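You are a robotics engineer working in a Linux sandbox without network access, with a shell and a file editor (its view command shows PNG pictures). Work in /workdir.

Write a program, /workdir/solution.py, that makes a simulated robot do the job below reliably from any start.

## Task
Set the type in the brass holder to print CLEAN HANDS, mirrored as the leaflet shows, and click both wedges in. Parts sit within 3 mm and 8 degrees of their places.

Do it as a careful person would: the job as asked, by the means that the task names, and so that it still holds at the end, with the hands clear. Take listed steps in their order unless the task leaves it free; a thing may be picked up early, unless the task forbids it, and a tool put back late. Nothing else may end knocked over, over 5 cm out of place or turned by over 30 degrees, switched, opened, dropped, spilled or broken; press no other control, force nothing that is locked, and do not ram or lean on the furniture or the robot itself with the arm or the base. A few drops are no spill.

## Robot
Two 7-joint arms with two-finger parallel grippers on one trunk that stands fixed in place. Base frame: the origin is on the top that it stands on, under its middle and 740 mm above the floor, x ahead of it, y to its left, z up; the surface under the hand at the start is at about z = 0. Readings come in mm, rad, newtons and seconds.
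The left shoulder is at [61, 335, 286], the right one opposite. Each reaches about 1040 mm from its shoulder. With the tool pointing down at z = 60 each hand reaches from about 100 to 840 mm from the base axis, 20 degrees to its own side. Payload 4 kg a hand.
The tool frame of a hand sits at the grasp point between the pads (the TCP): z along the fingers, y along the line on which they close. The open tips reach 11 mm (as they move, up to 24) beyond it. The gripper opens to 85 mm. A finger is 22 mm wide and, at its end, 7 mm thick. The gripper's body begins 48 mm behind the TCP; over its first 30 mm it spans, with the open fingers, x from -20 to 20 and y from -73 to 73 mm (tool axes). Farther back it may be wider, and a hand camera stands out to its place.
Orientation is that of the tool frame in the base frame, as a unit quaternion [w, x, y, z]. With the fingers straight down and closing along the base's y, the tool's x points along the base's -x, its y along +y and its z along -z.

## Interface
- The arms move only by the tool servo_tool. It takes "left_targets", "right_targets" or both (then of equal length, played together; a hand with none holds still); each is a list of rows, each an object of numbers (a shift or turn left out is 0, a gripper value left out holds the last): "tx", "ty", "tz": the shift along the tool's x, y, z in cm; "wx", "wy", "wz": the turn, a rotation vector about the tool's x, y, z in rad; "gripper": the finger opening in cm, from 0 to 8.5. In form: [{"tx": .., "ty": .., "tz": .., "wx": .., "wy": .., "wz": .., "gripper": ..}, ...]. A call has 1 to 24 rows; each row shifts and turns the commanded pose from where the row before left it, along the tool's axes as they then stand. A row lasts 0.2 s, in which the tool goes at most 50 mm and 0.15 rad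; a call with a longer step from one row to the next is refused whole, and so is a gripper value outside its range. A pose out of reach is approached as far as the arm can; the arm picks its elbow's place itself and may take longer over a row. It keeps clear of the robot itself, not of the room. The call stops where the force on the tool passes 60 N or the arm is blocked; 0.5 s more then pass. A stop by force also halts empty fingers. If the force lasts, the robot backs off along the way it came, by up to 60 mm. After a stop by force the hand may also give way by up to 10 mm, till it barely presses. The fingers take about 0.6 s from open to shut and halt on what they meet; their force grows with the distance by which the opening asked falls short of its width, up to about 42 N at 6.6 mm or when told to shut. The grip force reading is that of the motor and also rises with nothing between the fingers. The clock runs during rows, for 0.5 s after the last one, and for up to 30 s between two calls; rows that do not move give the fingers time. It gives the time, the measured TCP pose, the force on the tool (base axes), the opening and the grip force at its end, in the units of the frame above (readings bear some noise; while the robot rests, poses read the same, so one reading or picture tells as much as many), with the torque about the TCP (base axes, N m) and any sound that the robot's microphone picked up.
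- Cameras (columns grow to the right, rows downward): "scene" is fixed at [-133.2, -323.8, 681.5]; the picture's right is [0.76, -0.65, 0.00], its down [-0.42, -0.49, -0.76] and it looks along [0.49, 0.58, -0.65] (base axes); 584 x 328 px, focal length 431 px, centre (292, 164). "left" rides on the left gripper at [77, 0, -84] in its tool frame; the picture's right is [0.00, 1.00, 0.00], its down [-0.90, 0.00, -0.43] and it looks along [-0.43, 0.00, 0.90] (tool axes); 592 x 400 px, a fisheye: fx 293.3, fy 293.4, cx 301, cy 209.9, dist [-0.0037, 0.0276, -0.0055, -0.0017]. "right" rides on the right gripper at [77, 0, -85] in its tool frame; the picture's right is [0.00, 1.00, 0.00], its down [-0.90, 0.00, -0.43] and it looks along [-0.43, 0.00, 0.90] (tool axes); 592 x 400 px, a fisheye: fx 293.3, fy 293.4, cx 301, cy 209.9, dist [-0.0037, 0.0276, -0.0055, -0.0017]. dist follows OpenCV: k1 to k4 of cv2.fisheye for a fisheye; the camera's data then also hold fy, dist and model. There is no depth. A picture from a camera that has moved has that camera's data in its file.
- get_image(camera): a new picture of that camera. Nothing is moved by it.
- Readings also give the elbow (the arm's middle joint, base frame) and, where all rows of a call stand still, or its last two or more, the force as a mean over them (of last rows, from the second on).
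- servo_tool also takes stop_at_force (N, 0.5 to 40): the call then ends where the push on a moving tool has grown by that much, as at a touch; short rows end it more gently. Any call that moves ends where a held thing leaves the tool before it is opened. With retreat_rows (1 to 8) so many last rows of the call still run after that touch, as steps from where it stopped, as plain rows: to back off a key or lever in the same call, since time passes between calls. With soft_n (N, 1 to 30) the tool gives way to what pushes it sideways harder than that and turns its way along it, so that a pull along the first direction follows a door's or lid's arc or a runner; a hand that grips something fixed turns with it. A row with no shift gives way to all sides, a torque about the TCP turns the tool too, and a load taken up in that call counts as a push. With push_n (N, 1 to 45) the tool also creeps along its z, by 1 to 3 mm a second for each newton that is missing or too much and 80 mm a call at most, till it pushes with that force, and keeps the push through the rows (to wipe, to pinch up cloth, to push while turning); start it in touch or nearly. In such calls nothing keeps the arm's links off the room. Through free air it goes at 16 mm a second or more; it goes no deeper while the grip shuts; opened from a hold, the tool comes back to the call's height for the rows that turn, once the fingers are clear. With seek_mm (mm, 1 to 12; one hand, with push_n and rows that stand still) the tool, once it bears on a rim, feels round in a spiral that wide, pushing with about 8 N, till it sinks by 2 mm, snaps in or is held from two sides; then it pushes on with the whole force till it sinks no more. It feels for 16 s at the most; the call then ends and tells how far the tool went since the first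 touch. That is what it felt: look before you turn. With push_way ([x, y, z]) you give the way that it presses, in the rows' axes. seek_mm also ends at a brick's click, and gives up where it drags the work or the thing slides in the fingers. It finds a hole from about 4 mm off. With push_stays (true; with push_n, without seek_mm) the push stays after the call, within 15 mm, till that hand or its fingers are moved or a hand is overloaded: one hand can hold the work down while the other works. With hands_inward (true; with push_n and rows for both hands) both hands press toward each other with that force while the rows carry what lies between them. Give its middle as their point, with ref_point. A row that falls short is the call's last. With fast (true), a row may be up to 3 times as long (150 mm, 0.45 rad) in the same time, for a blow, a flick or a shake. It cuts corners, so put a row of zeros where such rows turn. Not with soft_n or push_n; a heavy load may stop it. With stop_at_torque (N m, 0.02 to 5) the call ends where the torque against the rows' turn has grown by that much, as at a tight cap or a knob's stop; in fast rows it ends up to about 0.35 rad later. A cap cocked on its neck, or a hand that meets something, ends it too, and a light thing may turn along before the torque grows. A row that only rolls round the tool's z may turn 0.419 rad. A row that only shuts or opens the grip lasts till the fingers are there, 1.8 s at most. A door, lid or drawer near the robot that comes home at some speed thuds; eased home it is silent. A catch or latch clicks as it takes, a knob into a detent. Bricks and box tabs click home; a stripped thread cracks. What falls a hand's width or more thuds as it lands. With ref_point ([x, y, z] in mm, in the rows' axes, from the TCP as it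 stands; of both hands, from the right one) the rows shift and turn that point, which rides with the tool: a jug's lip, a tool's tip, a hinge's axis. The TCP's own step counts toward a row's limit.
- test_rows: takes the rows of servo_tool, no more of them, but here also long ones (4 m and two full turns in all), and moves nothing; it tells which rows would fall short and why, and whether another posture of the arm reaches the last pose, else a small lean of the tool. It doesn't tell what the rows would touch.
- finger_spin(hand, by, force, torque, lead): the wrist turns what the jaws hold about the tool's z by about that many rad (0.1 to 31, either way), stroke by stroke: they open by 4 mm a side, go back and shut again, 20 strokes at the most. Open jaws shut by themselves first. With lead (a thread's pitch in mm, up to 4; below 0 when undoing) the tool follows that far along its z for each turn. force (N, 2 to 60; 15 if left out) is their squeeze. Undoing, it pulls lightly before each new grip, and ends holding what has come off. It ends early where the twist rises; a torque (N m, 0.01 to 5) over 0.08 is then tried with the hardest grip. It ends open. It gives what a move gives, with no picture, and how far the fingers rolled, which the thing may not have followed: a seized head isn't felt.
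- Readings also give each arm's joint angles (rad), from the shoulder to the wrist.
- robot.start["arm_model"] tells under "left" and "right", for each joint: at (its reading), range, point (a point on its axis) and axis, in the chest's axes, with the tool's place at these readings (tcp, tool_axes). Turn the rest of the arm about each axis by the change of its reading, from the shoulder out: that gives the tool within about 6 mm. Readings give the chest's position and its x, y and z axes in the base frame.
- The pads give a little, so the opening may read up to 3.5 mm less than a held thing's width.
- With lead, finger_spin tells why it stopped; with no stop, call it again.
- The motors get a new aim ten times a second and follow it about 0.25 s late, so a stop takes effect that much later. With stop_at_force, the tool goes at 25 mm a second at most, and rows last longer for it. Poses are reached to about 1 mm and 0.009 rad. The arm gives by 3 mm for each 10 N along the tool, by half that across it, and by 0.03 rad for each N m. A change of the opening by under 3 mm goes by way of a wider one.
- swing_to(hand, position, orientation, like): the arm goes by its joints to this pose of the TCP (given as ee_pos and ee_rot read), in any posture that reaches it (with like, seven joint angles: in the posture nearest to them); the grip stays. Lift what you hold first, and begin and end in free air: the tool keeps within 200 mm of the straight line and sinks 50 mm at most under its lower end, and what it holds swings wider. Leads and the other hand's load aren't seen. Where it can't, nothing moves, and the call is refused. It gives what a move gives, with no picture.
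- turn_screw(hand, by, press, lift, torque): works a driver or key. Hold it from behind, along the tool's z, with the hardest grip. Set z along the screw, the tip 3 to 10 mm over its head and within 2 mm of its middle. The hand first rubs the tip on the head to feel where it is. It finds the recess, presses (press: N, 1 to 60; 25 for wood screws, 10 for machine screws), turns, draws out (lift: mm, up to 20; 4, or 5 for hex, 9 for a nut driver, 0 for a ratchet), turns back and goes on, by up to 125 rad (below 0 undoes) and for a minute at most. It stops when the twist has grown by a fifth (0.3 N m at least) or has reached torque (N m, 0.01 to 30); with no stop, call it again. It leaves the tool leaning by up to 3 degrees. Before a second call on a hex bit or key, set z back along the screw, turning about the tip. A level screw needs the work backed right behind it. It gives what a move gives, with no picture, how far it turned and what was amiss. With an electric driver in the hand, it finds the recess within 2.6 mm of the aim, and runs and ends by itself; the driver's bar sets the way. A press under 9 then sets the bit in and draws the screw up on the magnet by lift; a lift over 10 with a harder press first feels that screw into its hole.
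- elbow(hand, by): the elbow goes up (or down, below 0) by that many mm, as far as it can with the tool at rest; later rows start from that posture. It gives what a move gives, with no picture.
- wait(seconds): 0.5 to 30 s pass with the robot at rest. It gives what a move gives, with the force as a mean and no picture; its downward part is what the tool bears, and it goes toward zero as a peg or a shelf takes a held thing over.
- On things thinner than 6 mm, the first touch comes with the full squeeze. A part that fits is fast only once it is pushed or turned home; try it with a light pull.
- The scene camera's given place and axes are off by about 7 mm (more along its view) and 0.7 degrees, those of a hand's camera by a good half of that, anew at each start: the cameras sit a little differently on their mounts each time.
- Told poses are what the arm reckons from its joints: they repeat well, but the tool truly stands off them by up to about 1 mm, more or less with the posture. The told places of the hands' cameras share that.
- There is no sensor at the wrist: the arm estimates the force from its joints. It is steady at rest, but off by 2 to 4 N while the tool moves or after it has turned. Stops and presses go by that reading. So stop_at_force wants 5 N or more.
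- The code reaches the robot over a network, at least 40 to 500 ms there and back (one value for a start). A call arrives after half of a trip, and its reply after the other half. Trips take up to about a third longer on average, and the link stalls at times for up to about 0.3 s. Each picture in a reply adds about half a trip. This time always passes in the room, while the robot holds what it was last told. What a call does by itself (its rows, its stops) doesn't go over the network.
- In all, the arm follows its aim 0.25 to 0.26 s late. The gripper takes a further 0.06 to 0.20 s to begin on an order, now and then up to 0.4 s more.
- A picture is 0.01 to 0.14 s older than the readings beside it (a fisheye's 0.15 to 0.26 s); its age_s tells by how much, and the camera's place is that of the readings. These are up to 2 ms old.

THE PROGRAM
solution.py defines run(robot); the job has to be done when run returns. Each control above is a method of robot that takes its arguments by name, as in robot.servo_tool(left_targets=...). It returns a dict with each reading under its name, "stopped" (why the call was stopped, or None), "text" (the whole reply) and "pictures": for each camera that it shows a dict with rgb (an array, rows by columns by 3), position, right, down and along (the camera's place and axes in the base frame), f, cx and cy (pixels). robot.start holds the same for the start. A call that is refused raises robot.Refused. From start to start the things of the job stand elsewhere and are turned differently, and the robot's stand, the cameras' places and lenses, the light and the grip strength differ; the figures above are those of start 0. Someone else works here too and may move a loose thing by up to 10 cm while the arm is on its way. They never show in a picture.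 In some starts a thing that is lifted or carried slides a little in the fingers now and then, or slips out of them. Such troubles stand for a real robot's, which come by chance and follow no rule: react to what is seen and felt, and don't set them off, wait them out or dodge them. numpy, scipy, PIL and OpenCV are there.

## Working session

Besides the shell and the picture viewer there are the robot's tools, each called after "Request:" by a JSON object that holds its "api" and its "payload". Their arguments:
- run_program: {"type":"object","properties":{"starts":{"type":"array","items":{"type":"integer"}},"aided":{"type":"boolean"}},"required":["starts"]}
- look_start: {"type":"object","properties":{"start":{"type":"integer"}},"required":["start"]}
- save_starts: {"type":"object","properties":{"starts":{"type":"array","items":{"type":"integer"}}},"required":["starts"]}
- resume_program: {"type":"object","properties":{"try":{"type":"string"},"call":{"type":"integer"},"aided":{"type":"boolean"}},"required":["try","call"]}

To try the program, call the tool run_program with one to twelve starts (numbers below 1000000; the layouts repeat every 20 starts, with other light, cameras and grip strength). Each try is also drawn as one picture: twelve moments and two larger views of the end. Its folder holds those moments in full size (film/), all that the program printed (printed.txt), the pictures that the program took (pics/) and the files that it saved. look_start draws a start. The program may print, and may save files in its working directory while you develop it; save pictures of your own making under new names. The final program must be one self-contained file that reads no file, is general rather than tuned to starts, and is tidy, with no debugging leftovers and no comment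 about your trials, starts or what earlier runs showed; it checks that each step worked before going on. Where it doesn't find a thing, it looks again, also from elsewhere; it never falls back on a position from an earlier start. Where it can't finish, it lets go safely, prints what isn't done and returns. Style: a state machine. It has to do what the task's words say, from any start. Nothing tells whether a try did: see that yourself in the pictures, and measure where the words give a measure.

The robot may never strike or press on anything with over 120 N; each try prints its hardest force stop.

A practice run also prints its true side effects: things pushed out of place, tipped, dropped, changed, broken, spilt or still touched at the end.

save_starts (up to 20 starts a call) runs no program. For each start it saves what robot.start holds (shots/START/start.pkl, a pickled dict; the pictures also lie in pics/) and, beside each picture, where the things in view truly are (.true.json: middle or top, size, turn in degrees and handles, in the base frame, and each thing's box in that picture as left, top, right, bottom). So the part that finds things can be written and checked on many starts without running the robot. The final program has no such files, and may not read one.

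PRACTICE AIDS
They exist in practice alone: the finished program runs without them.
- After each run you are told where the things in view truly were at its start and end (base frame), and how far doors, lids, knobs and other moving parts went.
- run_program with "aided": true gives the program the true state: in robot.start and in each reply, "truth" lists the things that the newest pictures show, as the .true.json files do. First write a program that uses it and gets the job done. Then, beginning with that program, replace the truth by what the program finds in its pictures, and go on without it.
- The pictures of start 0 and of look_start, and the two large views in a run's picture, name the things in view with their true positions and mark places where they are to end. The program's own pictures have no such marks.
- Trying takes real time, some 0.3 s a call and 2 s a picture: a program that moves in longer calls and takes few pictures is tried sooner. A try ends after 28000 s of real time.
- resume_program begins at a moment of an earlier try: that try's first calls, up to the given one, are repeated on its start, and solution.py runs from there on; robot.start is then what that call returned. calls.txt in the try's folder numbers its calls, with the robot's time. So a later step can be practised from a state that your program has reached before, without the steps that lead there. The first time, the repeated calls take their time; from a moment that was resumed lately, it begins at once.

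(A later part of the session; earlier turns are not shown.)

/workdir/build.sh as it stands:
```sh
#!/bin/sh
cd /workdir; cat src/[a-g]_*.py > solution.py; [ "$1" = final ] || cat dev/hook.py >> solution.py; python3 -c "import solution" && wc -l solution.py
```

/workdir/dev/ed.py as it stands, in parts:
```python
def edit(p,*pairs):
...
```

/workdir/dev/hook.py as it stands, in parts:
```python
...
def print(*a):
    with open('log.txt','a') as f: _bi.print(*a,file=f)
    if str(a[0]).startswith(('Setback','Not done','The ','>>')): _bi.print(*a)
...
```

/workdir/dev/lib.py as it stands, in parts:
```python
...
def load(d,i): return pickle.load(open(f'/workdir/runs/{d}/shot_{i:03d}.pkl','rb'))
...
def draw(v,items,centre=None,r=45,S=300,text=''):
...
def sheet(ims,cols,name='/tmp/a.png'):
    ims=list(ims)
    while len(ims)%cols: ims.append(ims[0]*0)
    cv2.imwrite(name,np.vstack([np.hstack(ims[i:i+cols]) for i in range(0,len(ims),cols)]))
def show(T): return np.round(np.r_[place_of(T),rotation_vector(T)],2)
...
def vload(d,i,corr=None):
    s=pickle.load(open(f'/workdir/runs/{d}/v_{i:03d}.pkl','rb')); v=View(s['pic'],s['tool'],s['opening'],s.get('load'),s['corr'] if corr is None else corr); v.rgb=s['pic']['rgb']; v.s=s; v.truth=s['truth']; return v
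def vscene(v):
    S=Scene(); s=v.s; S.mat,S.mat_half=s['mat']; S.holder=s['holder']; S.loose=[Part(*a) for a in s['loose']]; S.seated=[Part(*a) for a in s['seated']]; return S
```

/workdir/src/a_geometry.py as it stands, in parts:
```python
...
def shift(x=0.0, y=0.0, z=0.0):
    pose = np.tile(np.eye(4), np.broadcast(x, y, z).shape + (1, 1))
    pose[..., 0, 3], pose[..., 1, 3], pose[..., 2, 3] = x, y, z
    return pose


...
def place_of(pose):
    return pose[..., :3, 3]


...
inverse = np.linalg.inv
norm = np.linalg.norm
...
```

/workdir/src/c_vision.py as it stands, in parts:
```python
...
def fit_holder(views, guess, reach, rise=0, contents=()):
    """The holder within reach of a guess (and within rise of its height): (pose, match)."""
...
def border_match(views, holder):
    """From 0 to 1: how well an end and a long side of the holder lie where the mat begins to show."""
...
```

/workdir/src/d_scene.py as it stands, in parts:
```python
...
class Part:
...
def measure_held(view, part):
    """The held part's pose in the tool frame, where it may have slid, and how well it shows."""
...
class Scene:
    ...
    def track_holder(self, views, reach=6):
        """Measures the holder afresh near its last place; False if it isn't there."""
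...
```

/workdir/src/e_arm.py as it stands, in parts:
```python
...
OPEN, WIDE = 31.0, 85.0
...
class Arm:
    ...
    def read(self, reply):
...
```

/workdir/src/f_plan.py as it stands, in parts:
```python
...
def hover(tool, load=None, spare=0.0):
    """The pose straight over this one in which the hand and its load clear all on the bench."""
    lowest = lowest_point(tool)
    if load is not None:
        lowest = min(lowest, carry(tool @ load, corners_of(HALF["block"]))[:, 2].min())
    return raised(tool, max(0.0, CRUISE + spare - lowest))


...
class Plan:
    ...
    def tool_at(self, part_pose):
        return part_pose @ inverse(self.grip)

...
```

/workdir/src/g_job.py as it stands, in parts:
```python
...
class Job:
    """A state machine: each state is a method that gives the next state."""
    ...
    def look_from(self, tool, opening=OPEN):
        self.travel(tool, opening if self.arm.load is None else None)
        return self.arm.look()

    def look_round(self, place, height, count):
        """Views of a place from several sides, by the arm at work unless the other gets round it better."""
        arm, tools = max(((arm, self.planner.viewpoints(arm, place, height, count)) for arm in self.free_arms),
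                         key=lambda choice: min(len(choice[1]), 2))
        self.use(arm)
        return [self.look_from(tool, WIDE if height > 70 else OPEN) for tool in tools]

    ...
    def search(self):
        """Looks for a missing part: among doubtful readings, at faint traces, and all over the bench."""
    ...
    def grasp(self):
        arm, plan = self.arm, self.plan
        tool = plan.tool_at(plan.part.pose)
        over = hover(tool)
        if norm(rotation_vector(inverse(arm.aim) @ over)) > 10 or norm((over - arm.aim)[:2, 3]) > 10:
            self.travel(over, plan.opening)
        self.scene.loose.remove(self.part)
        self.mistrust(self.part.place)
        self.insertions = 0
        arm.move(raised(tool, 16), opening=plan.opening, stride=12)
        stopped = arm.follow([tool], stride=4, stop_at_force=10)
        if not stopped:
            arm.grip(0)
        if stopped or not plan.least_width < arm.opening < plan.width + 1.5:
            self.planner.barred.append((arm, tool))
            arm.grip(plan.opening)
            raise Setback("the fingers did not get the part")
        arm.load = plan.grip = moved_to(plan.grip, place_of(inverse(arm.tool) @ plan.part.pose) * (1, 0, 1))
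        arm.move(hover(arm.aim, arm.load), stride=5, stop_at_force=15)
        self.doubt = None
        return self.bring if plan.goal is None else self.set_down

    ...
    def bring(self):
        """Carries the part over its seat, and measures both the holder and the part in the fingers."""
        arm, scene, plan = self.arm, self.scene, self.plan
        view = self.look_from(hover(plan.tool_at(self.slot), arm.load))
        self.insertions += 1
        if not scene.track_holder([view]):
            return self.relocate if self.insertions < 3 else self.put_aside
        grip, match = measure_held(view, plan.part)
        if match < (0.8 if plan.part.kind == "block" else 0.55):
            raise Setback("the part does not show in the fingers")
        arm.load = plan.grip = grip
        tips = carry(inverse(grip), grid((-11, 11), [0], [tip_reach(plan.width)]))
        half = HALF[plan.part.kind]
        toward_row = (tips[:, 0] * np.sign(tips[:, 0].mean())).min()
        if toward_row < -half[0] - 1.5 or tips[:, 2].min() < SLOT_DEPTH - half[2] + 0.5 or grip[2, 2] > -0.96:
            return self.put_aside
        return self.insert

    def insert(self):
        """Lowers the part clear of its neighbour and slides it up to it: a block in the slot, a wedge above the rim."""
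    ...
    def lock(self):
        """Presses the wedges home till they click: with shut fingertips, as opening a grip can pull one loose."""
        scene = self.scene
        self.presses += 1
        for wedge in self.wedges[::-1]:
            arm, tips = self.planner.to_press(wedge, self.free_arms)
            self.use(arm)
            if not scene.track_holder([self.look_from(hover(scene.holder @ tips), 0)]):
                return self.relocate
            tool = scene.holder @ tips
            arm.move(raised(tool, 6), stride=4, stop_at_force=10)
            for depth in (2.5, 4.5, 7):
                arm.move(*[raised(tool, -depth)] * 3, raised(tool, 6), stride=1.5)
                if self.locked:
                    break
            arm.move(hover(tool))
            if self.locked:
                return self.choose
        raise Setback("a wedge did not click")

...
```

View /workdir/pics/end45.png

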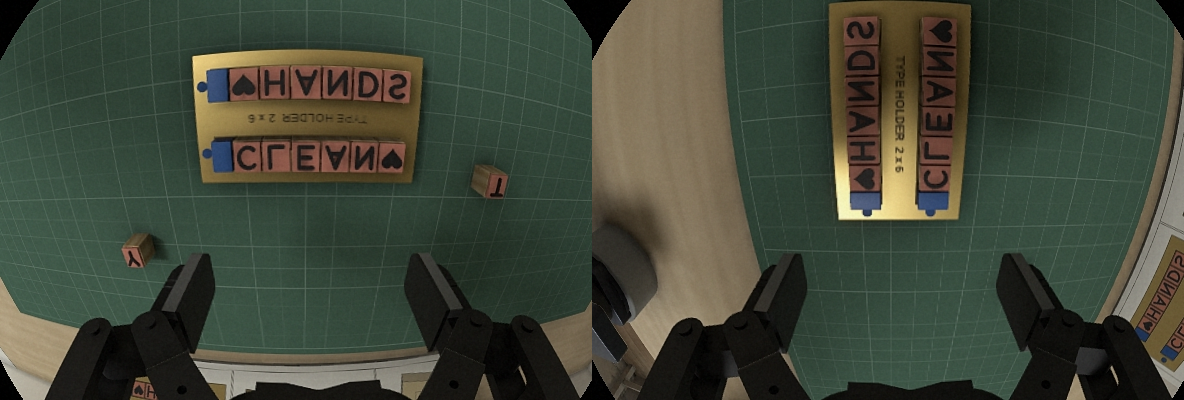

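```bash
cd /workdir && tail -3 runs/032_start42/log.txt | cut -c1-160; cat runs/032_start42/printed.txt | tail -5; tail -3 runs/032_start44/log.txt | cut -c1-160;  cat runs/032_start44/printed.txt | tail -5; cat dev/lib.py; grep -B1 "STATE relocate" runs/0{27,31,32}_*/log.txt | grep pic | head -12
```

```text
    pic 13 right survey
    mv r 54.8 [251. 107.  80.] e [-0.7  0.2 -0. ] [-0.1 -0.   0.2] F [-2.  8. -0.] w 85.2
    pic 14 right survey
    mv l 71.9 [244.  128.1  80. ] e [ 1.1 -0.   0.4] [ 0.  -0.   0.2] F [ 2.  3. -3.] w 85.0 j [  5  34 -58 134  52  38 -28] [  23. -207.] el [293 318 636]
    mv l 73.2 [252.8 131.8  80. ] e [-0.8  0.2 -0.3] [-0.   0.2  0.2] F [ 2.  2. -3.] w 85.0
    pic 19 left survey
import sys,pickle,time,glob
for f in sorted(glob.glob('/workdir/src/[a-g]*.py')): exec(compile(open(f).read(),f,'exec'))
def q2T(p,q):
    T=np.eye(4); T[:3,:3]=Rotation.from_quat([q[1],q[2],q[3],q[0]]).as_matrix(); T[:3,3]=p; return T
def load(d,i): return pickle.load(open(f'/workdir/runs/{d}/shot_{i:03d}.pkl','rb'))
def view(d,i,corr=np.eye(4)):
    s=load(d,i); h=s['cam']; v=View(s['pic'],q2T(s[h+'_ee_pos'],s[h+'_ee_rot']),s[h+'_width'],None,corr); v.rgb=s['pic']['rgb']; v.truth=s.get('truth'); v.s=s; return v
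def draw(v,items,centre=None,r=45,S=300,text=''):
    if centre is None: im=v.rgb.copy(); k=S/592; o=np.zeros(2); im=cv2.resize(im,None,fx=k,fy=k,interpolation=cv2.INTER_CUBIC)
    else:
        o=np.round(v.project(np.array(centre,float)))-r; k=S/(2*r)
        im=cv2.warpAffine(v.rgb,np.float32([[1,0,-o[0]],[0,1,-o[1]]]),(2*r,2*r))
        im=np.clip(im.astype(float)*230/max(1,np.percentile(im,99)),0,255).astype(np.uint8); im=cv2.resize(im,(S,S),interpolation=cv2.INTER_CUBIC)
    im=im[:,:,::-1].copy()
    for kind,T in items:
        o_=OUTLINES[kind]; eye=carry(inverse(T),place_of(v.eye)[None])[0]
        for P,F in zip(o_.points,o_.faces):
            if (F@(eye-P[3])).max()>0:
                for u in (v.project(carry(T,P))-o+.5)*k-.5: cv2.circle(im,tuple(np.round(u*16).astype(int)),16,(0,255,255),-1,cv2.LINE_AA,4)
    cv2.putText(im,text,(3,14),0,.45,(255,255,255),1); return im
def sheet(ims,cols,name='/tmp/a.png'):
    ims=list(ims)
    while len(ims)%cols: ims.append(ims[0]*0)
    cv2.imwrite(name,np.vstack([np.hstack(ims[i:i+cols]) for i in range(0,len(ims),cols)]))
def show(T): return np.round(np.r_[place_of(T),rotation_vector(T)],2)
np.set_printoptions(suppress=True,linewidth=200)
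def name(t):
    n=t['name'].split()
    return 'heart' if n[0]=='heart' else 'wedge' if n[1]=='wedge' else 'holder' if 'holder' in n else n[1].upper()
def compare(parts,truth):
    seen=set()
    for p in parts:
        t=min(truth,key=lambda t:norm(p.place[:2]-t['centre'][:2])); d=p.place-t['centre']; seen.add(id(t))
        dy=wrap(heading(p.pose[:3,0])-t['yaw']); dy=(dy+90)%180-90 if p.name in SAME_UPSIDE_DOWN else dy
        bad=norm(d)>4 or (p.standing and (p.name!=name(t) or abs(dy)>6)) or p.standing!=(t['tilt']<10)
        print('  ','BAD' if bad else '   ',p.name,name(t),p.place.round(),d.round(1),round(dy,1) if p.standing else 'lying',t['tilt'],round(p.match,2))
    for t in truth:
        if id(t) not in seen: print('   MISSED',t)
def legibility(views,poses): return np.mean([v.glyph_match(poses) for v in views],0)
def vload(d,i,corr=None):
    s=pickle.load(open(f'/workdir/runs/{d}/v_{i:03d}.pkl','rb')); v=View(s['pic'],s['tool'],s['opening'],s.get('load'),s['corr'] if corr is None else corr); v.rgb=s['pic']['rgb']; v.s=s; v.truth=s['truth']; return v
def vscene(v):
    S=Scene(); s=v.s; S.mat,S.mat_half=s['mat']; S.holder=s['holder']; S.loose=[Part(*a) for a in s['loose']]; S.seated=[Part(*a) for a in s['seated']]; return S
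runs/031_start31/log.txt-    pic 54 left bring
runs/032_start38/log.txt-    pic 57 right bring
runs/032_start38/log.txt-    pic 61 right bring
runs/032_start38/log.txt-    pic 69 right bring
runs/032_start38/log.txt-    pic 73 right bring
runs/032_start38/log.txt-    pic 81 right bring
runs/032_start38/log.txt-    pic 85 right bring
runs/032_start38/log.txt-    pic 93 right bring
runs/032_start38/log.txt-    pic 97 right bring
runs/032_start38/log.txt-    pic 105 right bring
runs/032_start38/log.txt-    pic 109 right bring
runs/032_start38/log.txt-    pic 117 right bring
```

```bash
cd /workdir && cat > dev/t34.py <<'E'
exec(open('/workdir/dev/lib.py').read())
ims=[]
for d,i in (('031_start31',54),('031_start31',58),('032_start38',57),('032_start38',61),('032_start38',69),('032_start38',73)):
    v=vload(d,i); S=vscene(v)
    pose,m=fit_holder([v],S.holder,6,contents=S.seated)
    print(d,i,show(S.holder),show(pose),round(m,2),round(border_match([v],pose),2))
    if norm(place_of(pose-S.holder))>3:
        pose,m=fit_holder([v],pose,6,contents=S.seated); print('   again',show(pose),round(m,2),round(border_match([v],pose),2))
    ims.append(draw(v,[('holder',pose)],S=592,text=f'{d} {i}'))
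sheet(ims,2)
E
python3 dev/t34.py
```

```text
031_start31 54 [305.75  33.35  20.91  -0.    -0.   -90.51] [303.67  33.03  21.97  -0.    -0.   -90.56] 0.65 0.25
031_start31 58 [303.95  32.76  22.32  -0.    -0.   -90.46] [303.57  33.19  22.42  -0.    -0.   -90.44] 0.65 0.5
032_start38 57 [307.33 -15.27  21.    -0.    -0.   -90.14] [304.32 -15.53  22.52  -0.    -0.   -90.14] 0.65 0.0
   again [304.32 -15.52  22.52  -0.    -0.   -90.14] 0.65 0.0
032_start38 61 [304.5  -15.04  22.63  -0.    -0.   -90.19] [304.41 -15.44  22.37  -0.    -0.   -90.19] 0.65 0.0
032_start38 69 [304.46 -15.04  21.98  -0.    -0.   -90.36] [304.44 -15.47  22.29  -0.    -0.   -90.1 ] 0.65 0.25
032_start38 73 [304.63 -15.49  22.88  -0.    -0.   -90.2 ] [304.18 -15.3   22.85  -0.    -0.   -90.21] 0.65 0.25
```

View /tmp/a.png

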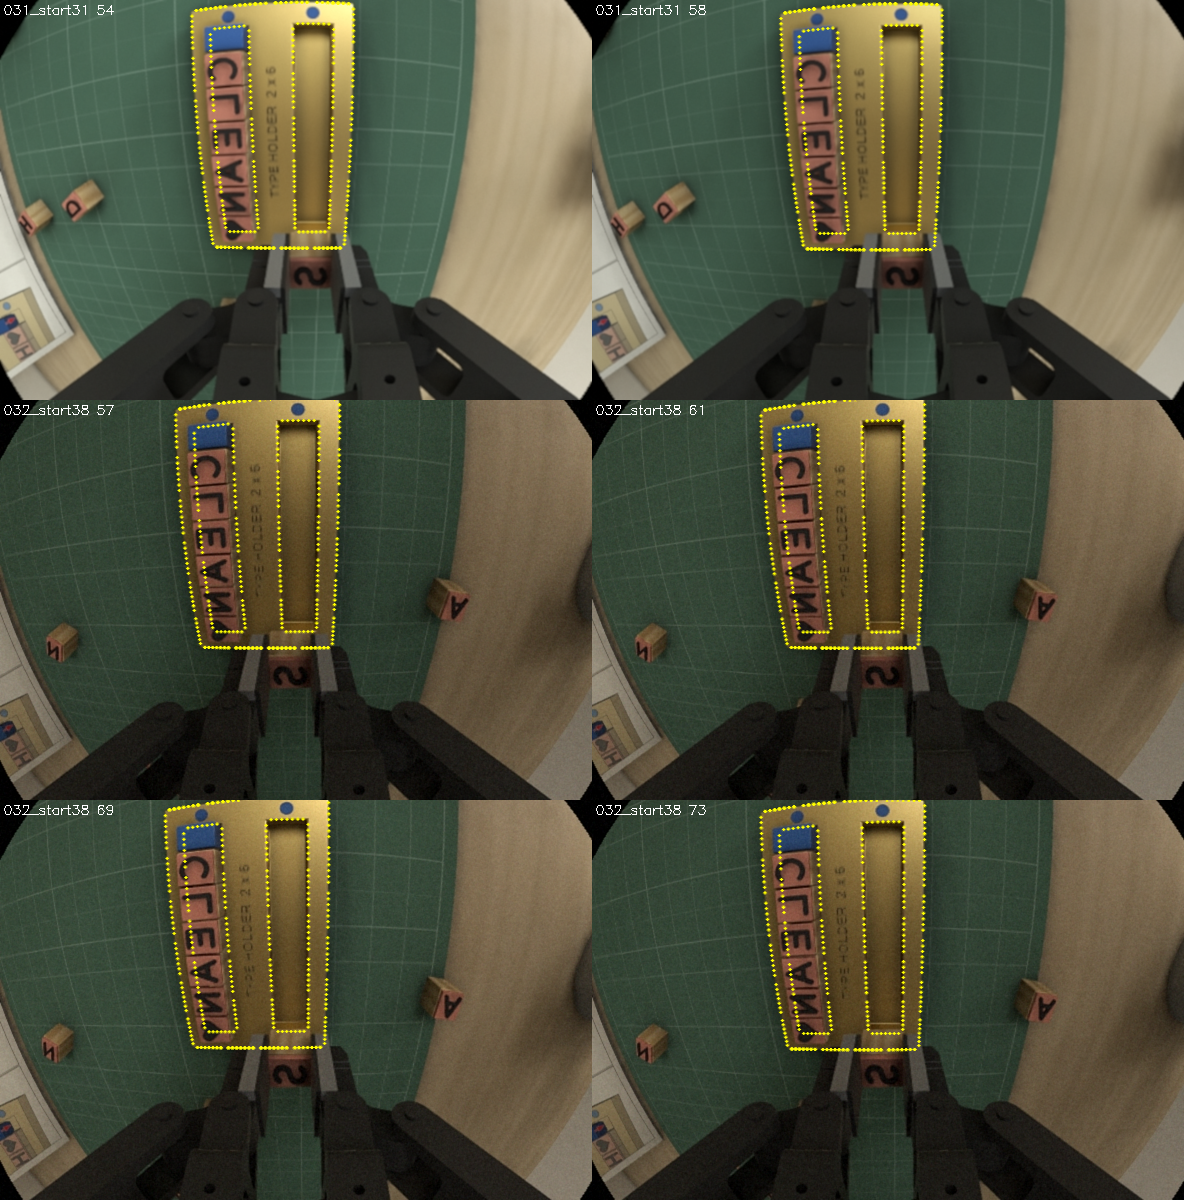

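```bash
cd /workdir && nproc && cat > dev/t35.py <<'E'
exec(open('/workdir/dev/lib.py').read())
import os,multiprocessing as mp,collections
cv2.setNumThreads(1)
def one(f):
    s=pickle.load(open(f,'rb'))
    if s['tag'] not in('bring','lock'): return None
    d=f.split('/')[-2]; i=int(f[-7:-4]); v=vload(d,i); S=vscene(v)
    pose,m=fit_holder([v],S.holder,6,contents=S.seated)
    side=np.sign((inverse(S.holder)@v.tool)[0,0])
    r=(d,i,s['tag'],len(S.seated),int(side),round(m,2),round(border_match([v],pose),2))
    if s['tag']=='bring' and s['holding']:
        k,n,g,p=s['plan']; r+=(round(measure_held(v,Part(k,p,n))[1],2),)
    return r
fs=sorted(glob.glob('/workdir/runs/03[12]_*/v_*.pkl')+glob.glob('/workdir/runs/027_*/v_*.pkl'))
with mp.Pool(4) as p: R=[r for r in p.map(one,fs,8) if r]
G=collections.defaultdict(list)
for r in R: G[r[2:5]].append(r[5:])
for k in sorted(G): a=np.array(G[k]); print(k,len(a),'min',a.min(0),'med',np.median(a,0).round(2))
E
OMP_NUM_THREADS=1 OPENBLAS_NUM_THREADS=1 python3 dev/t35.py
```

```text
2
('bring', 0, -1) 9 min [0.59 0.71 1.09] med [0.6  1.   1.18]
('bring', 0, 1) 16 min [0.65 0.5  1.15] med [0.69 1.   1.2 ]
('bring', 1, -1) 8 min [0.59 1.   1.06] med [0.62 1.   1.13]
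('bring', 1, 1) 16 min [0.66 1.   1.09] med [0.68 1.   1.16]
('bring', 2, -1) 10 min [0.6 1.  1.1] med [0.64 1.   1.15]
('bring', 2, 1) 14 min [0.67 1.   1.11] med [0.69 1.   1.17]
('bring', 3, -1) 10 min [0.65 1.   1.12] med [0.7  1.   1.18]
('bring', 3, 1) 14 min [0.63 1.   1.12] med [0.66 1.   1.17]
('bring', 4, -1) 12 min [0.65 1.   1.2 ] med [0.68 1.   1.23]
('bring', 4, 1) 12 min [0.61 1.   1.17] med [0.62 1.   1.2 ]
('bring', 5, -1) 15 min [0.65 1.   1.11] med [0.69 1.   1.18]
('bring', 5, 1) 9 min [0.6  1.   1.12] med [0.62 1.   1.18]
('bring', 6, -1) 14 min [0.67 0.83 0.8 ] med [0.69 1.   0.83]
('bring', 6, 1) 10 min [0.56 1.   0.79] med [0.62 1.   0.84]
('bring', 7, -1) 19 min [0.6  1.   1.14] med [0.64 1.   1.19]
('bring', 7, 1) 54 min [0.64 0.   1.15] med [0.64 0.25 1.21]
('bring', 8, -1) 15 min [0.62 1.   1.19] med [0.65 1.   1.22]
('bring', 8, 1) 9 min [0.66 1.   1.17] med [0.69 1.   1.23]
('bring', 9, -1) 18 min [0.64 1.   1.08] med [0.66 1.   1.16]
('bring', 9, 1) 6 min [0.64 1.   1.11] med [0.69 1.   1.16]
('bring', 10, -1) 13 min [0.71 1.   1.09] med [0.74 1.   1.15]
('bring', 10, 1) 11 min [0.63 1.   1.1 ] med [0.66 1.   1.14]
('bring', 11, -1) 16 min [0.7  1.   1.12] med [0.73 1.   1.16]
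('bring', 11, 1) 8 min [0.56 1.   1.13] med [0.62 1.   1.16]
('bring', 12, -1) 16 min [0.67 0.87 1.14] med [0.74 1.   1.2 ]
('bring', 12, 1) 8 min [0.61 1.   1.17] med [0.63 1.   1.23]
('bring', 13, -1) 14 min [0.68 1.   0.82] med [0.71 1.   0.84]
('bring', 13, 1) 14 min [0.56 1.   0.8 ] med [0.6  1.   0.82]
('lock', 7, -1) 14 min [0.67 0.88] med [0.68 1.  ]
('lock', 7, 1) 10 min [0.58 0.75] med [0.62 1.  ]
('lock', 14, -1) 14 min [0.68 1.  ] med [0.71 1.  ]
('lock', 14, 1) 10 min [0.55 1.  ] med [0.6 1. ]
```

```bash
cd /workdir && python3 - <<'E'
import sys; sys.path.insert(0,'dev'); from ed import edit
edit('src/g_job.py',
('''    def look_round(self, place, height, count):
''','''    def look_at_holder(self, tool, opening=OPEN):
        """A view that gave the holder's pose, or None: from that pose or, as the fingers may hide an end, farther back."""
        for back in (0, 15):
            view = self.look_from(tool @ shift(-back), opening)
            if self.scene.track_holder([view]):
                return view
        return None

    def look_round(self, place, height, count):
'''),
('''        arm, scene, plan = self.arm, self.scene, self.plan
        view = self.look_from(hover(plan.tool_at(self.slot), arm.load))
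        self.insertions += 1
        if not scene.track_holder([view]):
''','''        arm, plan = self.arm, self.plan
        view = self.look_at_holder(hover(plan.tool_at(self.slot), arm.load))
        self.insertions += 1
        if not view:
'''),
('''            if not scene.track_holder([self.look_from(hover(scene.holder @ tips), 0)]):
''','''            if not self.look_at_holder(hover(scene.holder @ tips), 0):
'''),
('''        arm, plan = self.arm, self.plan
        plan.part.pose = arm.aim @ plan.grip
''','''        arm, plan = self.arm, self.plan
        if plan.goal is None and self.insertions > 2:
            self.planner.barred.append((arm, plan.tool_at(self.slot)))
        plan.part.pose = arm.aim @ plan.grip
'''))
edit('src/g_job.py',('"""A view that gave the holder\'s pose, or None: from that pose or, as the fingers may hide an end, farther back."""',
'"""Tracks the holder from that pose or, as the fingers may hide an end, farther back: the view, or None."""'))
E
./build.sh; awk 'length>120{print FILENAME": "FNR": "length}' src/*.py; grep -n "STATE bring" runs/032_start38/log.txt | sed -n 8,9p
cat > dev/r4.py <<'E'
import builtins; builtins.STOP=len(job.scene.seated)+2
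_cs=Job.count_seated
def cs(self):
    _cs(self)
    if len(self.scene.seated)>=STOP: self.tries=1000
Job.count_seated=cs
E
awk '/STATE bring call 16[01]/,/STATE finish/' runs/032_start38/log.txt | cut -c1-170 | grep -vE "^    (loose|mat)" | head -28
```

```text
1905 solution.py
339:STATE bring call 362 t 502 7 ('S', [338.0, -314.0, 18.0])
354:STATE bring call 380 t 522 7 ('S', [338.0, -314.0, 18.0])
STATE bring call 1608 t 1977 13 ('wedge', [240.0, -234.0, 16.0])
    mv l 1980.4 [286.8 -69.7  86.2] e [ 0.5  0.2 -0.6] [-0.1  0.1 -0.2] F [2. 0. 0.] w 18.0 j [ 44  39 -24 101  21  45  12] [  43. -210.] el [250 152 616]
    pic 275 left bring
    held d [ 0.68 -1.01 -0.31] [-0.1  0.1 -0.2] match 0.81 holder [307.1 -15.8  21.2   0.    0.  -89.8]
STATE insert call 1611 t 1980 13 ('wedge', [240.0, -234.0, 16.0])
    mv l 1982.2 [286.2 -73.2  77.1] e [-0.5 -0.1 -0.7] [ 0.3 -0.2  0.1] F [ 2.  1. -1.] w 18.0
    mv l 1983.7 [286.2 -73.2  61.1] e [0.2 0.4 0.3] [-0.1  0.2  0.1] F [-1. -2.  0.] w 18.0
    mv l 1985.1 [286.2 -69.5  61.1] e [0.3 0.3 0.6] [-0.1  0.2  0.1] F [-1. -2. -0.] w 18.0
    !! left 1987.7 stopped in row 8 (left hand): the force on the tool changed by as much as was asked; the commanded pose now lies on the row's line, as far along as the
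    mv l 1987.7 [286.2 -69.5  50.1] e [ 0.5 -0.5  8.2] [-0.1 -0.1  0.1] F [-1.  1.  2.] w 18.0
Setback: stopped in row 8 (left hand): the force on the tool changed by as much as was asked; the commanded pose now lies on the row's line, as far along as the tool got
STATE recover call 1615 t 1988 13 ('wedge', [240.0, -234.0, 16.0])
    mv l 1991.4 [285.9 -69.7  85.9] e [-0.1  0.  -0.3] [-0.1 -0.1 -0. ] F [ 1.  1. -0.] w 18.0
STATE bring call 1617 t 1991 13 ('wedge', [240.0, -234.0, 16.0])
    mv l 1992.8 [286.2 -69.2  85.9] e [ 0.7  0.4 -1.1] [0.2 0.2 0.1] F [ 1. -1.  1.] w 18.0
    pic 276 left bring
    held d [ 0.14 -0.18 -0.42] [-0.  -0.4 -0.2] match 0.84 holder [307.4 -15.7  20.8  -0.   -0.  -90. ]
STATE insert call 1620 t 1993 13 ('wedge', [240.0, -234.0, 16.0])
    mv l 1994.7 [286.1 -72.7  76.3] e [-0.3 -0.1 -0. ] [ 0.2 -0.2  0. ] F [ 2. -2.  1.] w 18.0
    mv l 1996.2 [286.1 -72.7  60.3] e [0.6 0.  0.3] [ 0.2 -0.2  0. ] F [-2.  2. -1.] w 18.0
    mv l 1997.9 [286.1 -69.   60.3] e [-0.4 -0.2 -0.2] [ 0.2 -0.2  0. ] F [-2.  2. -3.] w 18.0
    mv l 2000.2 [286.1 -69.   49.3] e [-0.6 -0.1  0.5] [-0.3  0.3  0. ] F [-2. -1.  3.] w 18.0
    mv l 2003.0 [285.8 -69.1  71. ] e [ 0.4 -0.  -0. ] [-0.1  0.1  0. ] F [-2. -1.  2.] w 26.0
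STATE verify call 1626 t 2003 13 ('wedge', [240.0, -234.0, 16.0])
    mv l 2004.5 [286.2 -44.1  78.8] e [ 0.4 -0.4  0.7] [-0.1 -0.   0. ] F [-2. -1.  2.] w 30.7
    pic 277 left verify
    shows True wedge True wedge 0.91 [ -0.1  -0.1   0.    0.    0.  179.7]
STATE lock call 1629 t 2004 14 ('wedge', [240.0, -234.0, 16.0])
```

```bash
cd /workdir && cat > dev/t36.py <<'E'
import re,glob,pickle,collections,numpy as np
G=collections.defaultdict(list)
for d in sorted(glob.glob('/workdir/runs/03[12]_*')+glob.glob('/workdir/runs/027_*')):
    L=open(d+'/log.txt').read().split('\n')
    for i,l in enumerate(L):
        if l.startswith('STATE insert'):
            n=int(l.split()[6]); pic=int(L[i-2].split()[1]); s=pickle.load(open(f'{d}/v_{pic:03d}.pkl','rb'))
            side=int(np.sign((np.linalg.inv(s['holder'])@s['tool'])[0,0]))
            x=float(re.search(r'\[\s*(\S+)',L[i+1]).group(1)); true=(254 if s['holder'][0,3]<280 else 304)+(20 if n<7 else -20)
            G['wedge' if n%7==6 else 'late' if n%7>2 else 'early',n//7,side,s['cam']].append(x-true)
for k in sorted(G): a=np.array(G[k]); print(k,len(a),a.mean().round(2),a.std().round(2),a.min().round(1),a.max().round(1))
E
python3 dev/t36.py; echo "032_start38 362 r4.py" > dev/resume.txt
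```

```text
('early', 0, -1, 'left') 13 -0.28 0.46 -1.5 0.3
('early', 0, -1, 'right') 14 -0.53 0.44 -1.4 0.0
('early', 0, 1, 'left') 37 -0.05 0.48 -1.0 1.0
('early', 0, 1, 'right') 9 0.06 0.19 -0.3 0.3
('early', 1, -1, 'left') 14 -0.06 0.37 -0.8 0.5
('early', 1, -1, 'right') 38 -0.16 0.47 -1.2 0.9
('early', 1, 1, 'left') 19 -0.05 0.85 -1.6 2.3
('early', 1, 1, 'right') 1 0.2 0.0 0.2 0.2
('late', 0, -1, 'left') 18 -0.02 0.51 -0.8 0.9
('late', 0, -1, 'right') 19 -0.01 0.56 -1.1 0.9
('late', 0, 1, 'left') 24 -0.18 0.5 -1.2 0.8
('late', 0, 1, 'right') 11 -0.07 0.25 -0.7 0.2
('late', 1, -1, 'left') 23 -0.33 0.41 -1.1 0.5
('late', 1, -1, 'right') 22 -0.15 0.44 -0.9 0.7
('late', 1, 1, 'left') 19 0.28 0.69 -0.5 1.9
('late', 1, 1, 'right') 8 0.0 0.31 -0.5 0.4
('wedge', 0, -1, 'left') 3 -0.6 0.08 -0.7 -0.5
('wedge', 0, -1, 'right') 11 -0.47 0.55 -1.4 0.3
('wedge', 0, 1, 'left') 7 -0.09 1.08 -1.4 1.9
('wedge', 0, 1, 'right') 3 0.33 0.42 -0.1 0.9
('wedge', 1, -1, 'left') 6 0.1 0.55 -0.6 0.8
('wedge', 1, -1, 'right') 8 -0.14 0.43 -0.9 0.4
('wedge', 1, 1, 'left') 10 0.84 0.75 -0.2 2.2
('wedge', 1, 1, 'right') 4 0.22 0.7 -0.3 1.4
```

Request:
{"api": "resume_program", "payload": {"try": "032_start38", "call": 362}}

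```text
start 38: the program ran to its end; ended at 559 s after 52 calls; force stops 0; side effects: none; picture: runs/033_start38/film.png
truly, at the start (base frame, mm): heart type block middle [219.0, -29.0, 18.0], turned 27.0 degrees; letter n type block middle [397.0, 53.0, 18.0], turned 72.0 degrees; letter a type block middle [195.0, 22.0, 18.0], turned -9.0 degrees; letter e type block middle [192.0, 61.0, 18.0], turned -31.0 degrees; letter l type block middle [283.0, 256.0, 18.0], turned -102.0 degrees; letter c type block middle [244.0, 150.0, 18.0], turned 6.0 degrees; letter s type block middle [315.0, -330.0, 18.0], turned 174.0 degrees; letter d type block middle [400.0, 225.0, 18.0], turned 4.0 degrees; letter n type block middle [463.0, 53.0, 18.0], turned -28.0 degrees; letter a type block middle [255.0, 99.0, 18.0], turned -15.0 degrees; letter h type block middle [441.0, -151.0, 18.0], turned 6.0 degrees; heart type block middle [425.0, 171.0, 18.0], turned -34.0 degrees; locking wedge middle [347.0, 164.0, 16.0], turned 46.0 degrees; locking wedge middle [257.0, -269.0, 16.0], turned -177.0 degrees; letter y type block middle [398.0, -146.0, 18.0], turned -87.0 degrees; letter t type block middle [341.0, 114.0, 18.0], turned -90.0 degrees
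truly, at the end (base frame, mm): heart type block middle [324.0, 31.0, 24.0], turned -90.0 degrees; letter n type block middle [324.0, 15.0, 24.0], turned 90.0 degrees; letter a type block middle [195.0, 22.0, 18.0], turned -9.0 degrees; letter e type block middle [324.0, -17.0, 24.0], turned -90.0 degrees; letter l type block middle [324.0, -33.0, 24.0], turned -90.0 degrees; letter c type block middle [324.0, -49.0, 24.0], turned -90.0 degrees; letter s type block middle [284.0, 31.0, 24.0], turned 90.0 degrees; letter d type block middle [284.0, 15.0, 24.0], turned -90.0 degrees; letter n type block middle [463.0, 53.0, 18.0], turned -28.0 degrees; letter a type block middle [324.0, -1.0, 24.0], turned -90.0 degrees; letter h type block middle [441.0, -151.0, 18.0], turned 6.0 degrees; heart type block middle [425.0, 171.0, 18.0], turned -34.0 degrees; locking wedge middle [324.0, -64.0, 22.0], turned 90.0 degrees; locking wedge middle [257.0, -269.0, 16.0], turned -177.0 degrees; letter y type block middle [398.0, -146.0, 18.0], turned -87.0 degrees; letter t type block middle [341.0, 114.0, 18.0], turned -90.0 degrees
Not done: N in row 2
Not done: A in row 2
Not done: H in row 2
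Not done: heart in row 2
Not done: wedge in row 2
```

```bash
cd /workdir && head -12 runs/033_start38/log.txt | cut -c1-150; echo "job.setbacks=59" > dev/r5.py; echo "032_start38 362 r5.py finish" > dev/resume.txt
```

```text
STATE bring call 362 t 502 7 ('S', [338.0, -314.0, 18.0])
    mv r 504.5 [305.9 -85.8  84.5] e [-1.2  0.2  0.2] [-0.  -0.1  0.5] F [-1.  0.  1.] w 18.0 j [ 81  33  50 125 -40  40 -51] [  31. -273.] el [ 104 -
    mv r 507.2 [287.4  27.3  84.3] e [0.8 0.1 0.6] [ 0.2 -0.  -0. ] F [-1. -0. -1.] w 18.0 j [  95   45   60  110  -49   55 -102] [  38. -327.] el [ 4
    pic 0 right bring
    mv r 508.7 [287.5  42.3  84.3] e [ 0.1 -0.2 -0.2] [-0.1  0.2 -0. ] F [ 1.  1. -1.] w 18.0
    pic 1 right bring
    held d [-0.61 -0.2  -0.19] [0.2 0.6 0. ] match 1.23 holder [304.5 -15.2  21.9  -0.   -0.  -90.2]
STATE insert call 370 t 509 7 ('S', [338.0, -314.0, 18.0])
    mv r 510.6 [284.5  22.5  77.9] e [-0.2  0.3 -0.1] [-0.2 -0.3 -0. ] F [-0.  1. -2.] w 18.0
    mv r 512.0 [284.5  22.5  61.9] e [-0.4 -0.6 -0.4] [-0.1  0.1 -0. ] F [-1.  0.  2.] w 18.0
    mv r 514.2 [284.5  22.5  50.9] e [-0.1 -0.   0.3] [-0.1  0.1 -0. ] F [ 0. -1. -0.] w 18.0
    mv r 515.6 [284.5  27.8  49.9] e [-0.3 -1.7  0.4] [ 0.  -0.2 -0.2] F [ 1. -3. -0.] w 18.0
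```

Request:
{"api": "resume_program", "payload": {"try": "032_start38", "call": 362}}

```text
start 38: the program ran to its end; ended at 512 s after 8 calls; force stops 0; side effects: none; picture: runs/034_start38/film.png
truly, at the start (base frame, mm): heart type block middle [219.0, -29.0, 18.0], turned 27.0 degrees; letter n type block middle [397.0, 53.0, 18.0], turned 72.0 degrees; letter a type block middle [195.0, 22.0, 18.0], turned -9.0 degrees; letter e type block middle [192.0, 61.0, 18.0], turned -31.0 degrees; letter l type block middle [283.0, 256.0, 18.0], turned -102.0 degrees; letter c type block middle [244.0, 150.0, 18.0], turned 6.0 degrees; letter s type block middle [315.0, -330.0, 18.0], turned 174.0 degrees; letter d type block middle [400.0, 225.0, 18.0], turned 4.0 degrees; letter n type block middle [463.0, 53.0, 18.0], turned -28.0 degrees; letter a type block middle [255.0, 99.0, 18.0], turned -15.0 degrees; letter h type block middle [441.0, -151.0, 18.0], turned 6.0 degrees; heart type block middle [425.0, 171.0, 18.0], turned -34.0 degrees; locking wedge middle [347.0, 164.0, 16.0], turned 46.0 degrees; locking wedge middle [257.0, -269.0, 16.0], turned -177.0 degrees; letter y type block middle [398.0, -146.0, 18.0], turned -87.0 degrees; letter t type block middle [341.0, 114.0, 18.0], turned -90.0 degrees
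truly, at the end (base frame, mm): heart type block middle [324.0, 31.0, 24.0], turned -90.0 degrees; letter n type block middle [324.0, 15.0, 24.0], turned 90.0 degrees; letter a type block middle [195.0, 22.0, 18.0], turned -9.0 degrees; letter e type block middle [324.0, -17.0, 24.0], turned -90.0 degrees; letter l type block middle [324.0, -33.0, 24.0], turned -90.0 degrees; letter c type block middle [324.0, -49.0, 24.0], turned -90.0 degrees; letter s type block middle [359.0, -294.0, 18.0], turned -160.0 degrees; letter n type block middle [463.0, 53.0, 18.0], turned -28.0 degrees; letter a type block middle [324.0, -1.0, 24.0], turned -90.0 degrees; letter h type block middle [441.0, -151.0, 18.0], turned 6.0 degrees; heart type block middle [425.0, 171.0, 18.0], turned -34.0 degrees; locking wedge middle [324.0, -64.0, 22.0], turned 90.0 degrees; locking wedge middle [257.0, -269.0, 16.0], turned -177.0 degrees; letter y type block middle [398.0, -146.0, 18.0], turned -87.0 degrees; letter t type block middle [341.0, 114.0, 18.0], turned -90.0 degrees
Not done: S in row 2
Not done: D in row 2
Not done: N in row 2
Not done: A in row 2
Not done: H in row 2
Not done: heart in row 2
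Not done: wedge in row 2
```

```bash
cd /workdir && rm -f dev/resume.txt && ./build.sh final && grep -nE "open\(|pickle|truth|import |print\(" solution.py; grep -n "#" solution.py | grep -v -- "-----" | cut -c1-150; md5sum solution.py
```

```text
1780 solution.py
5:import contextlib
6:import functools
7:import itertools
8:import re
9:from dataclasses import dataclass, replace
11:import cv2
12:import numpy as np
13:from scipy import ndimage
14:from scipy.optimize import least_squares
15:from scipy.spatial.transform import Rotation
1299:                print("Setback:", setback)
1768:            print("Not done: the hand did not get clear")
1771:            print(f"Not done: {seat.name} in row {1 + SLOT_Y.index(seat.pose[1, 3])}")
1773:            print("Not done: a wedge has not clicked in")
1775:            print("The type is set and both wedges have clicked in.")
20:HOLDER_HALF = np.array([66.0, 39.0, 8.0])   # x runs toward the blue dots, y toward the first row
32:# As the leaflet shows them, from the holder's plain end to the dots.
136:    points: np.ndarray      # edge, point, xyz
137:    faces: np.ndarray       # edge, the two faces that meet there, their normals
194:    for _, faces in wood:   # the pad hides the wood's far top edges
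232:# The letters as they stand on the type, mirrored, as lines of a round pen.
553:# Standing, on two of its sides, upside down, and on the other two sides.
555:# Tilted onto an edge.
557:LEVEL = np.array([1, 1, 0, 0, 0, 3.0])                      # spreads of a search that keeps a part level
558:LEAST_PATCH = {"pink": 8, "blue": 60, "wood": 120}           # in square mm
559:LEAFLET_LEAN = 0.5      # the leaflet leans back from just behind the mat by so much for each mm of height
560:MAST = (np.zeros(2), 90.0, 120.0)                           # the robot's middle post: axis, radius, height
567:    name: str = None        # the glyph or "wedge"; None for a block whose face is not read yet
614:        self.seated = []    # parts in the holder; their poses are in its frame
615:        self.hints = []     # (match, place) where a picture may show a part
775:            if self.off_holder(place)[0] < 25:      # there the holder's own edges can pass for a part's
809:DOWN = turn(y=180)                      # fingers down, closing along y
811:WRIST_RANGE = (256.0, 715.0)            # the wrist's distance from the shoulder
850:        self.correction = np.eye(4)     # the camera's true place on its mount
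851:        self.load = None                # the held part's pose in the tool frame
852:        self.clicks = 0                 # catches heard to take, less those heard to let go
853:        self.refusals = 0               # poses in a row that the arm could not get to
855:        self.aim = self.tool            # the pose that the next rows start from, as best known
887:        # The arm's sag stays much the same over a short move, while its scatter is new each time.
971:CRUISE = 47.0           # nothing on the bench is as high as this
972:BERTH = 45.0            # how wide of a spare block a part is carried
1041:    grip: np.ndarray            # the part's pose in the tool frame
1042:    goal: np.ndarray = None     # where it is set down on the mat; None if it goes into the holder
1065:        self.barred = []    # (arm, tool pose) that did not work out
1140:        # The pads stand back from the side that will meet the neighbour in the row.
1251:MOST_TRIES = 40         # choices of a part without one more part in its seat
1252:LEAD = 4.0              # how far from its neighbour in the row a part is lowered
1259:    pose: np.ndarray    # in the holder's frame, with the row pushed up to the plain end
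1279:        self.troubles = (Setback, robot.Refused, ValueError)    # a fit to an unusable picture raises the last
1281:        self.arm = self.arms[0]     # the one at work; the other waits at home
1286:        self.part = None            # the part being fetched
1288:        self.doubt = None           # a place to look at again before the next part is chosen
1495:        # Only close views from several sides tell which way up a wedge is.
1742:        if arm.follow([clear], stride=5, stop_at_force=25):     # an arm that bears on something falls short at first
b50e4590536daeb664ba637916792b41  solution.py
```

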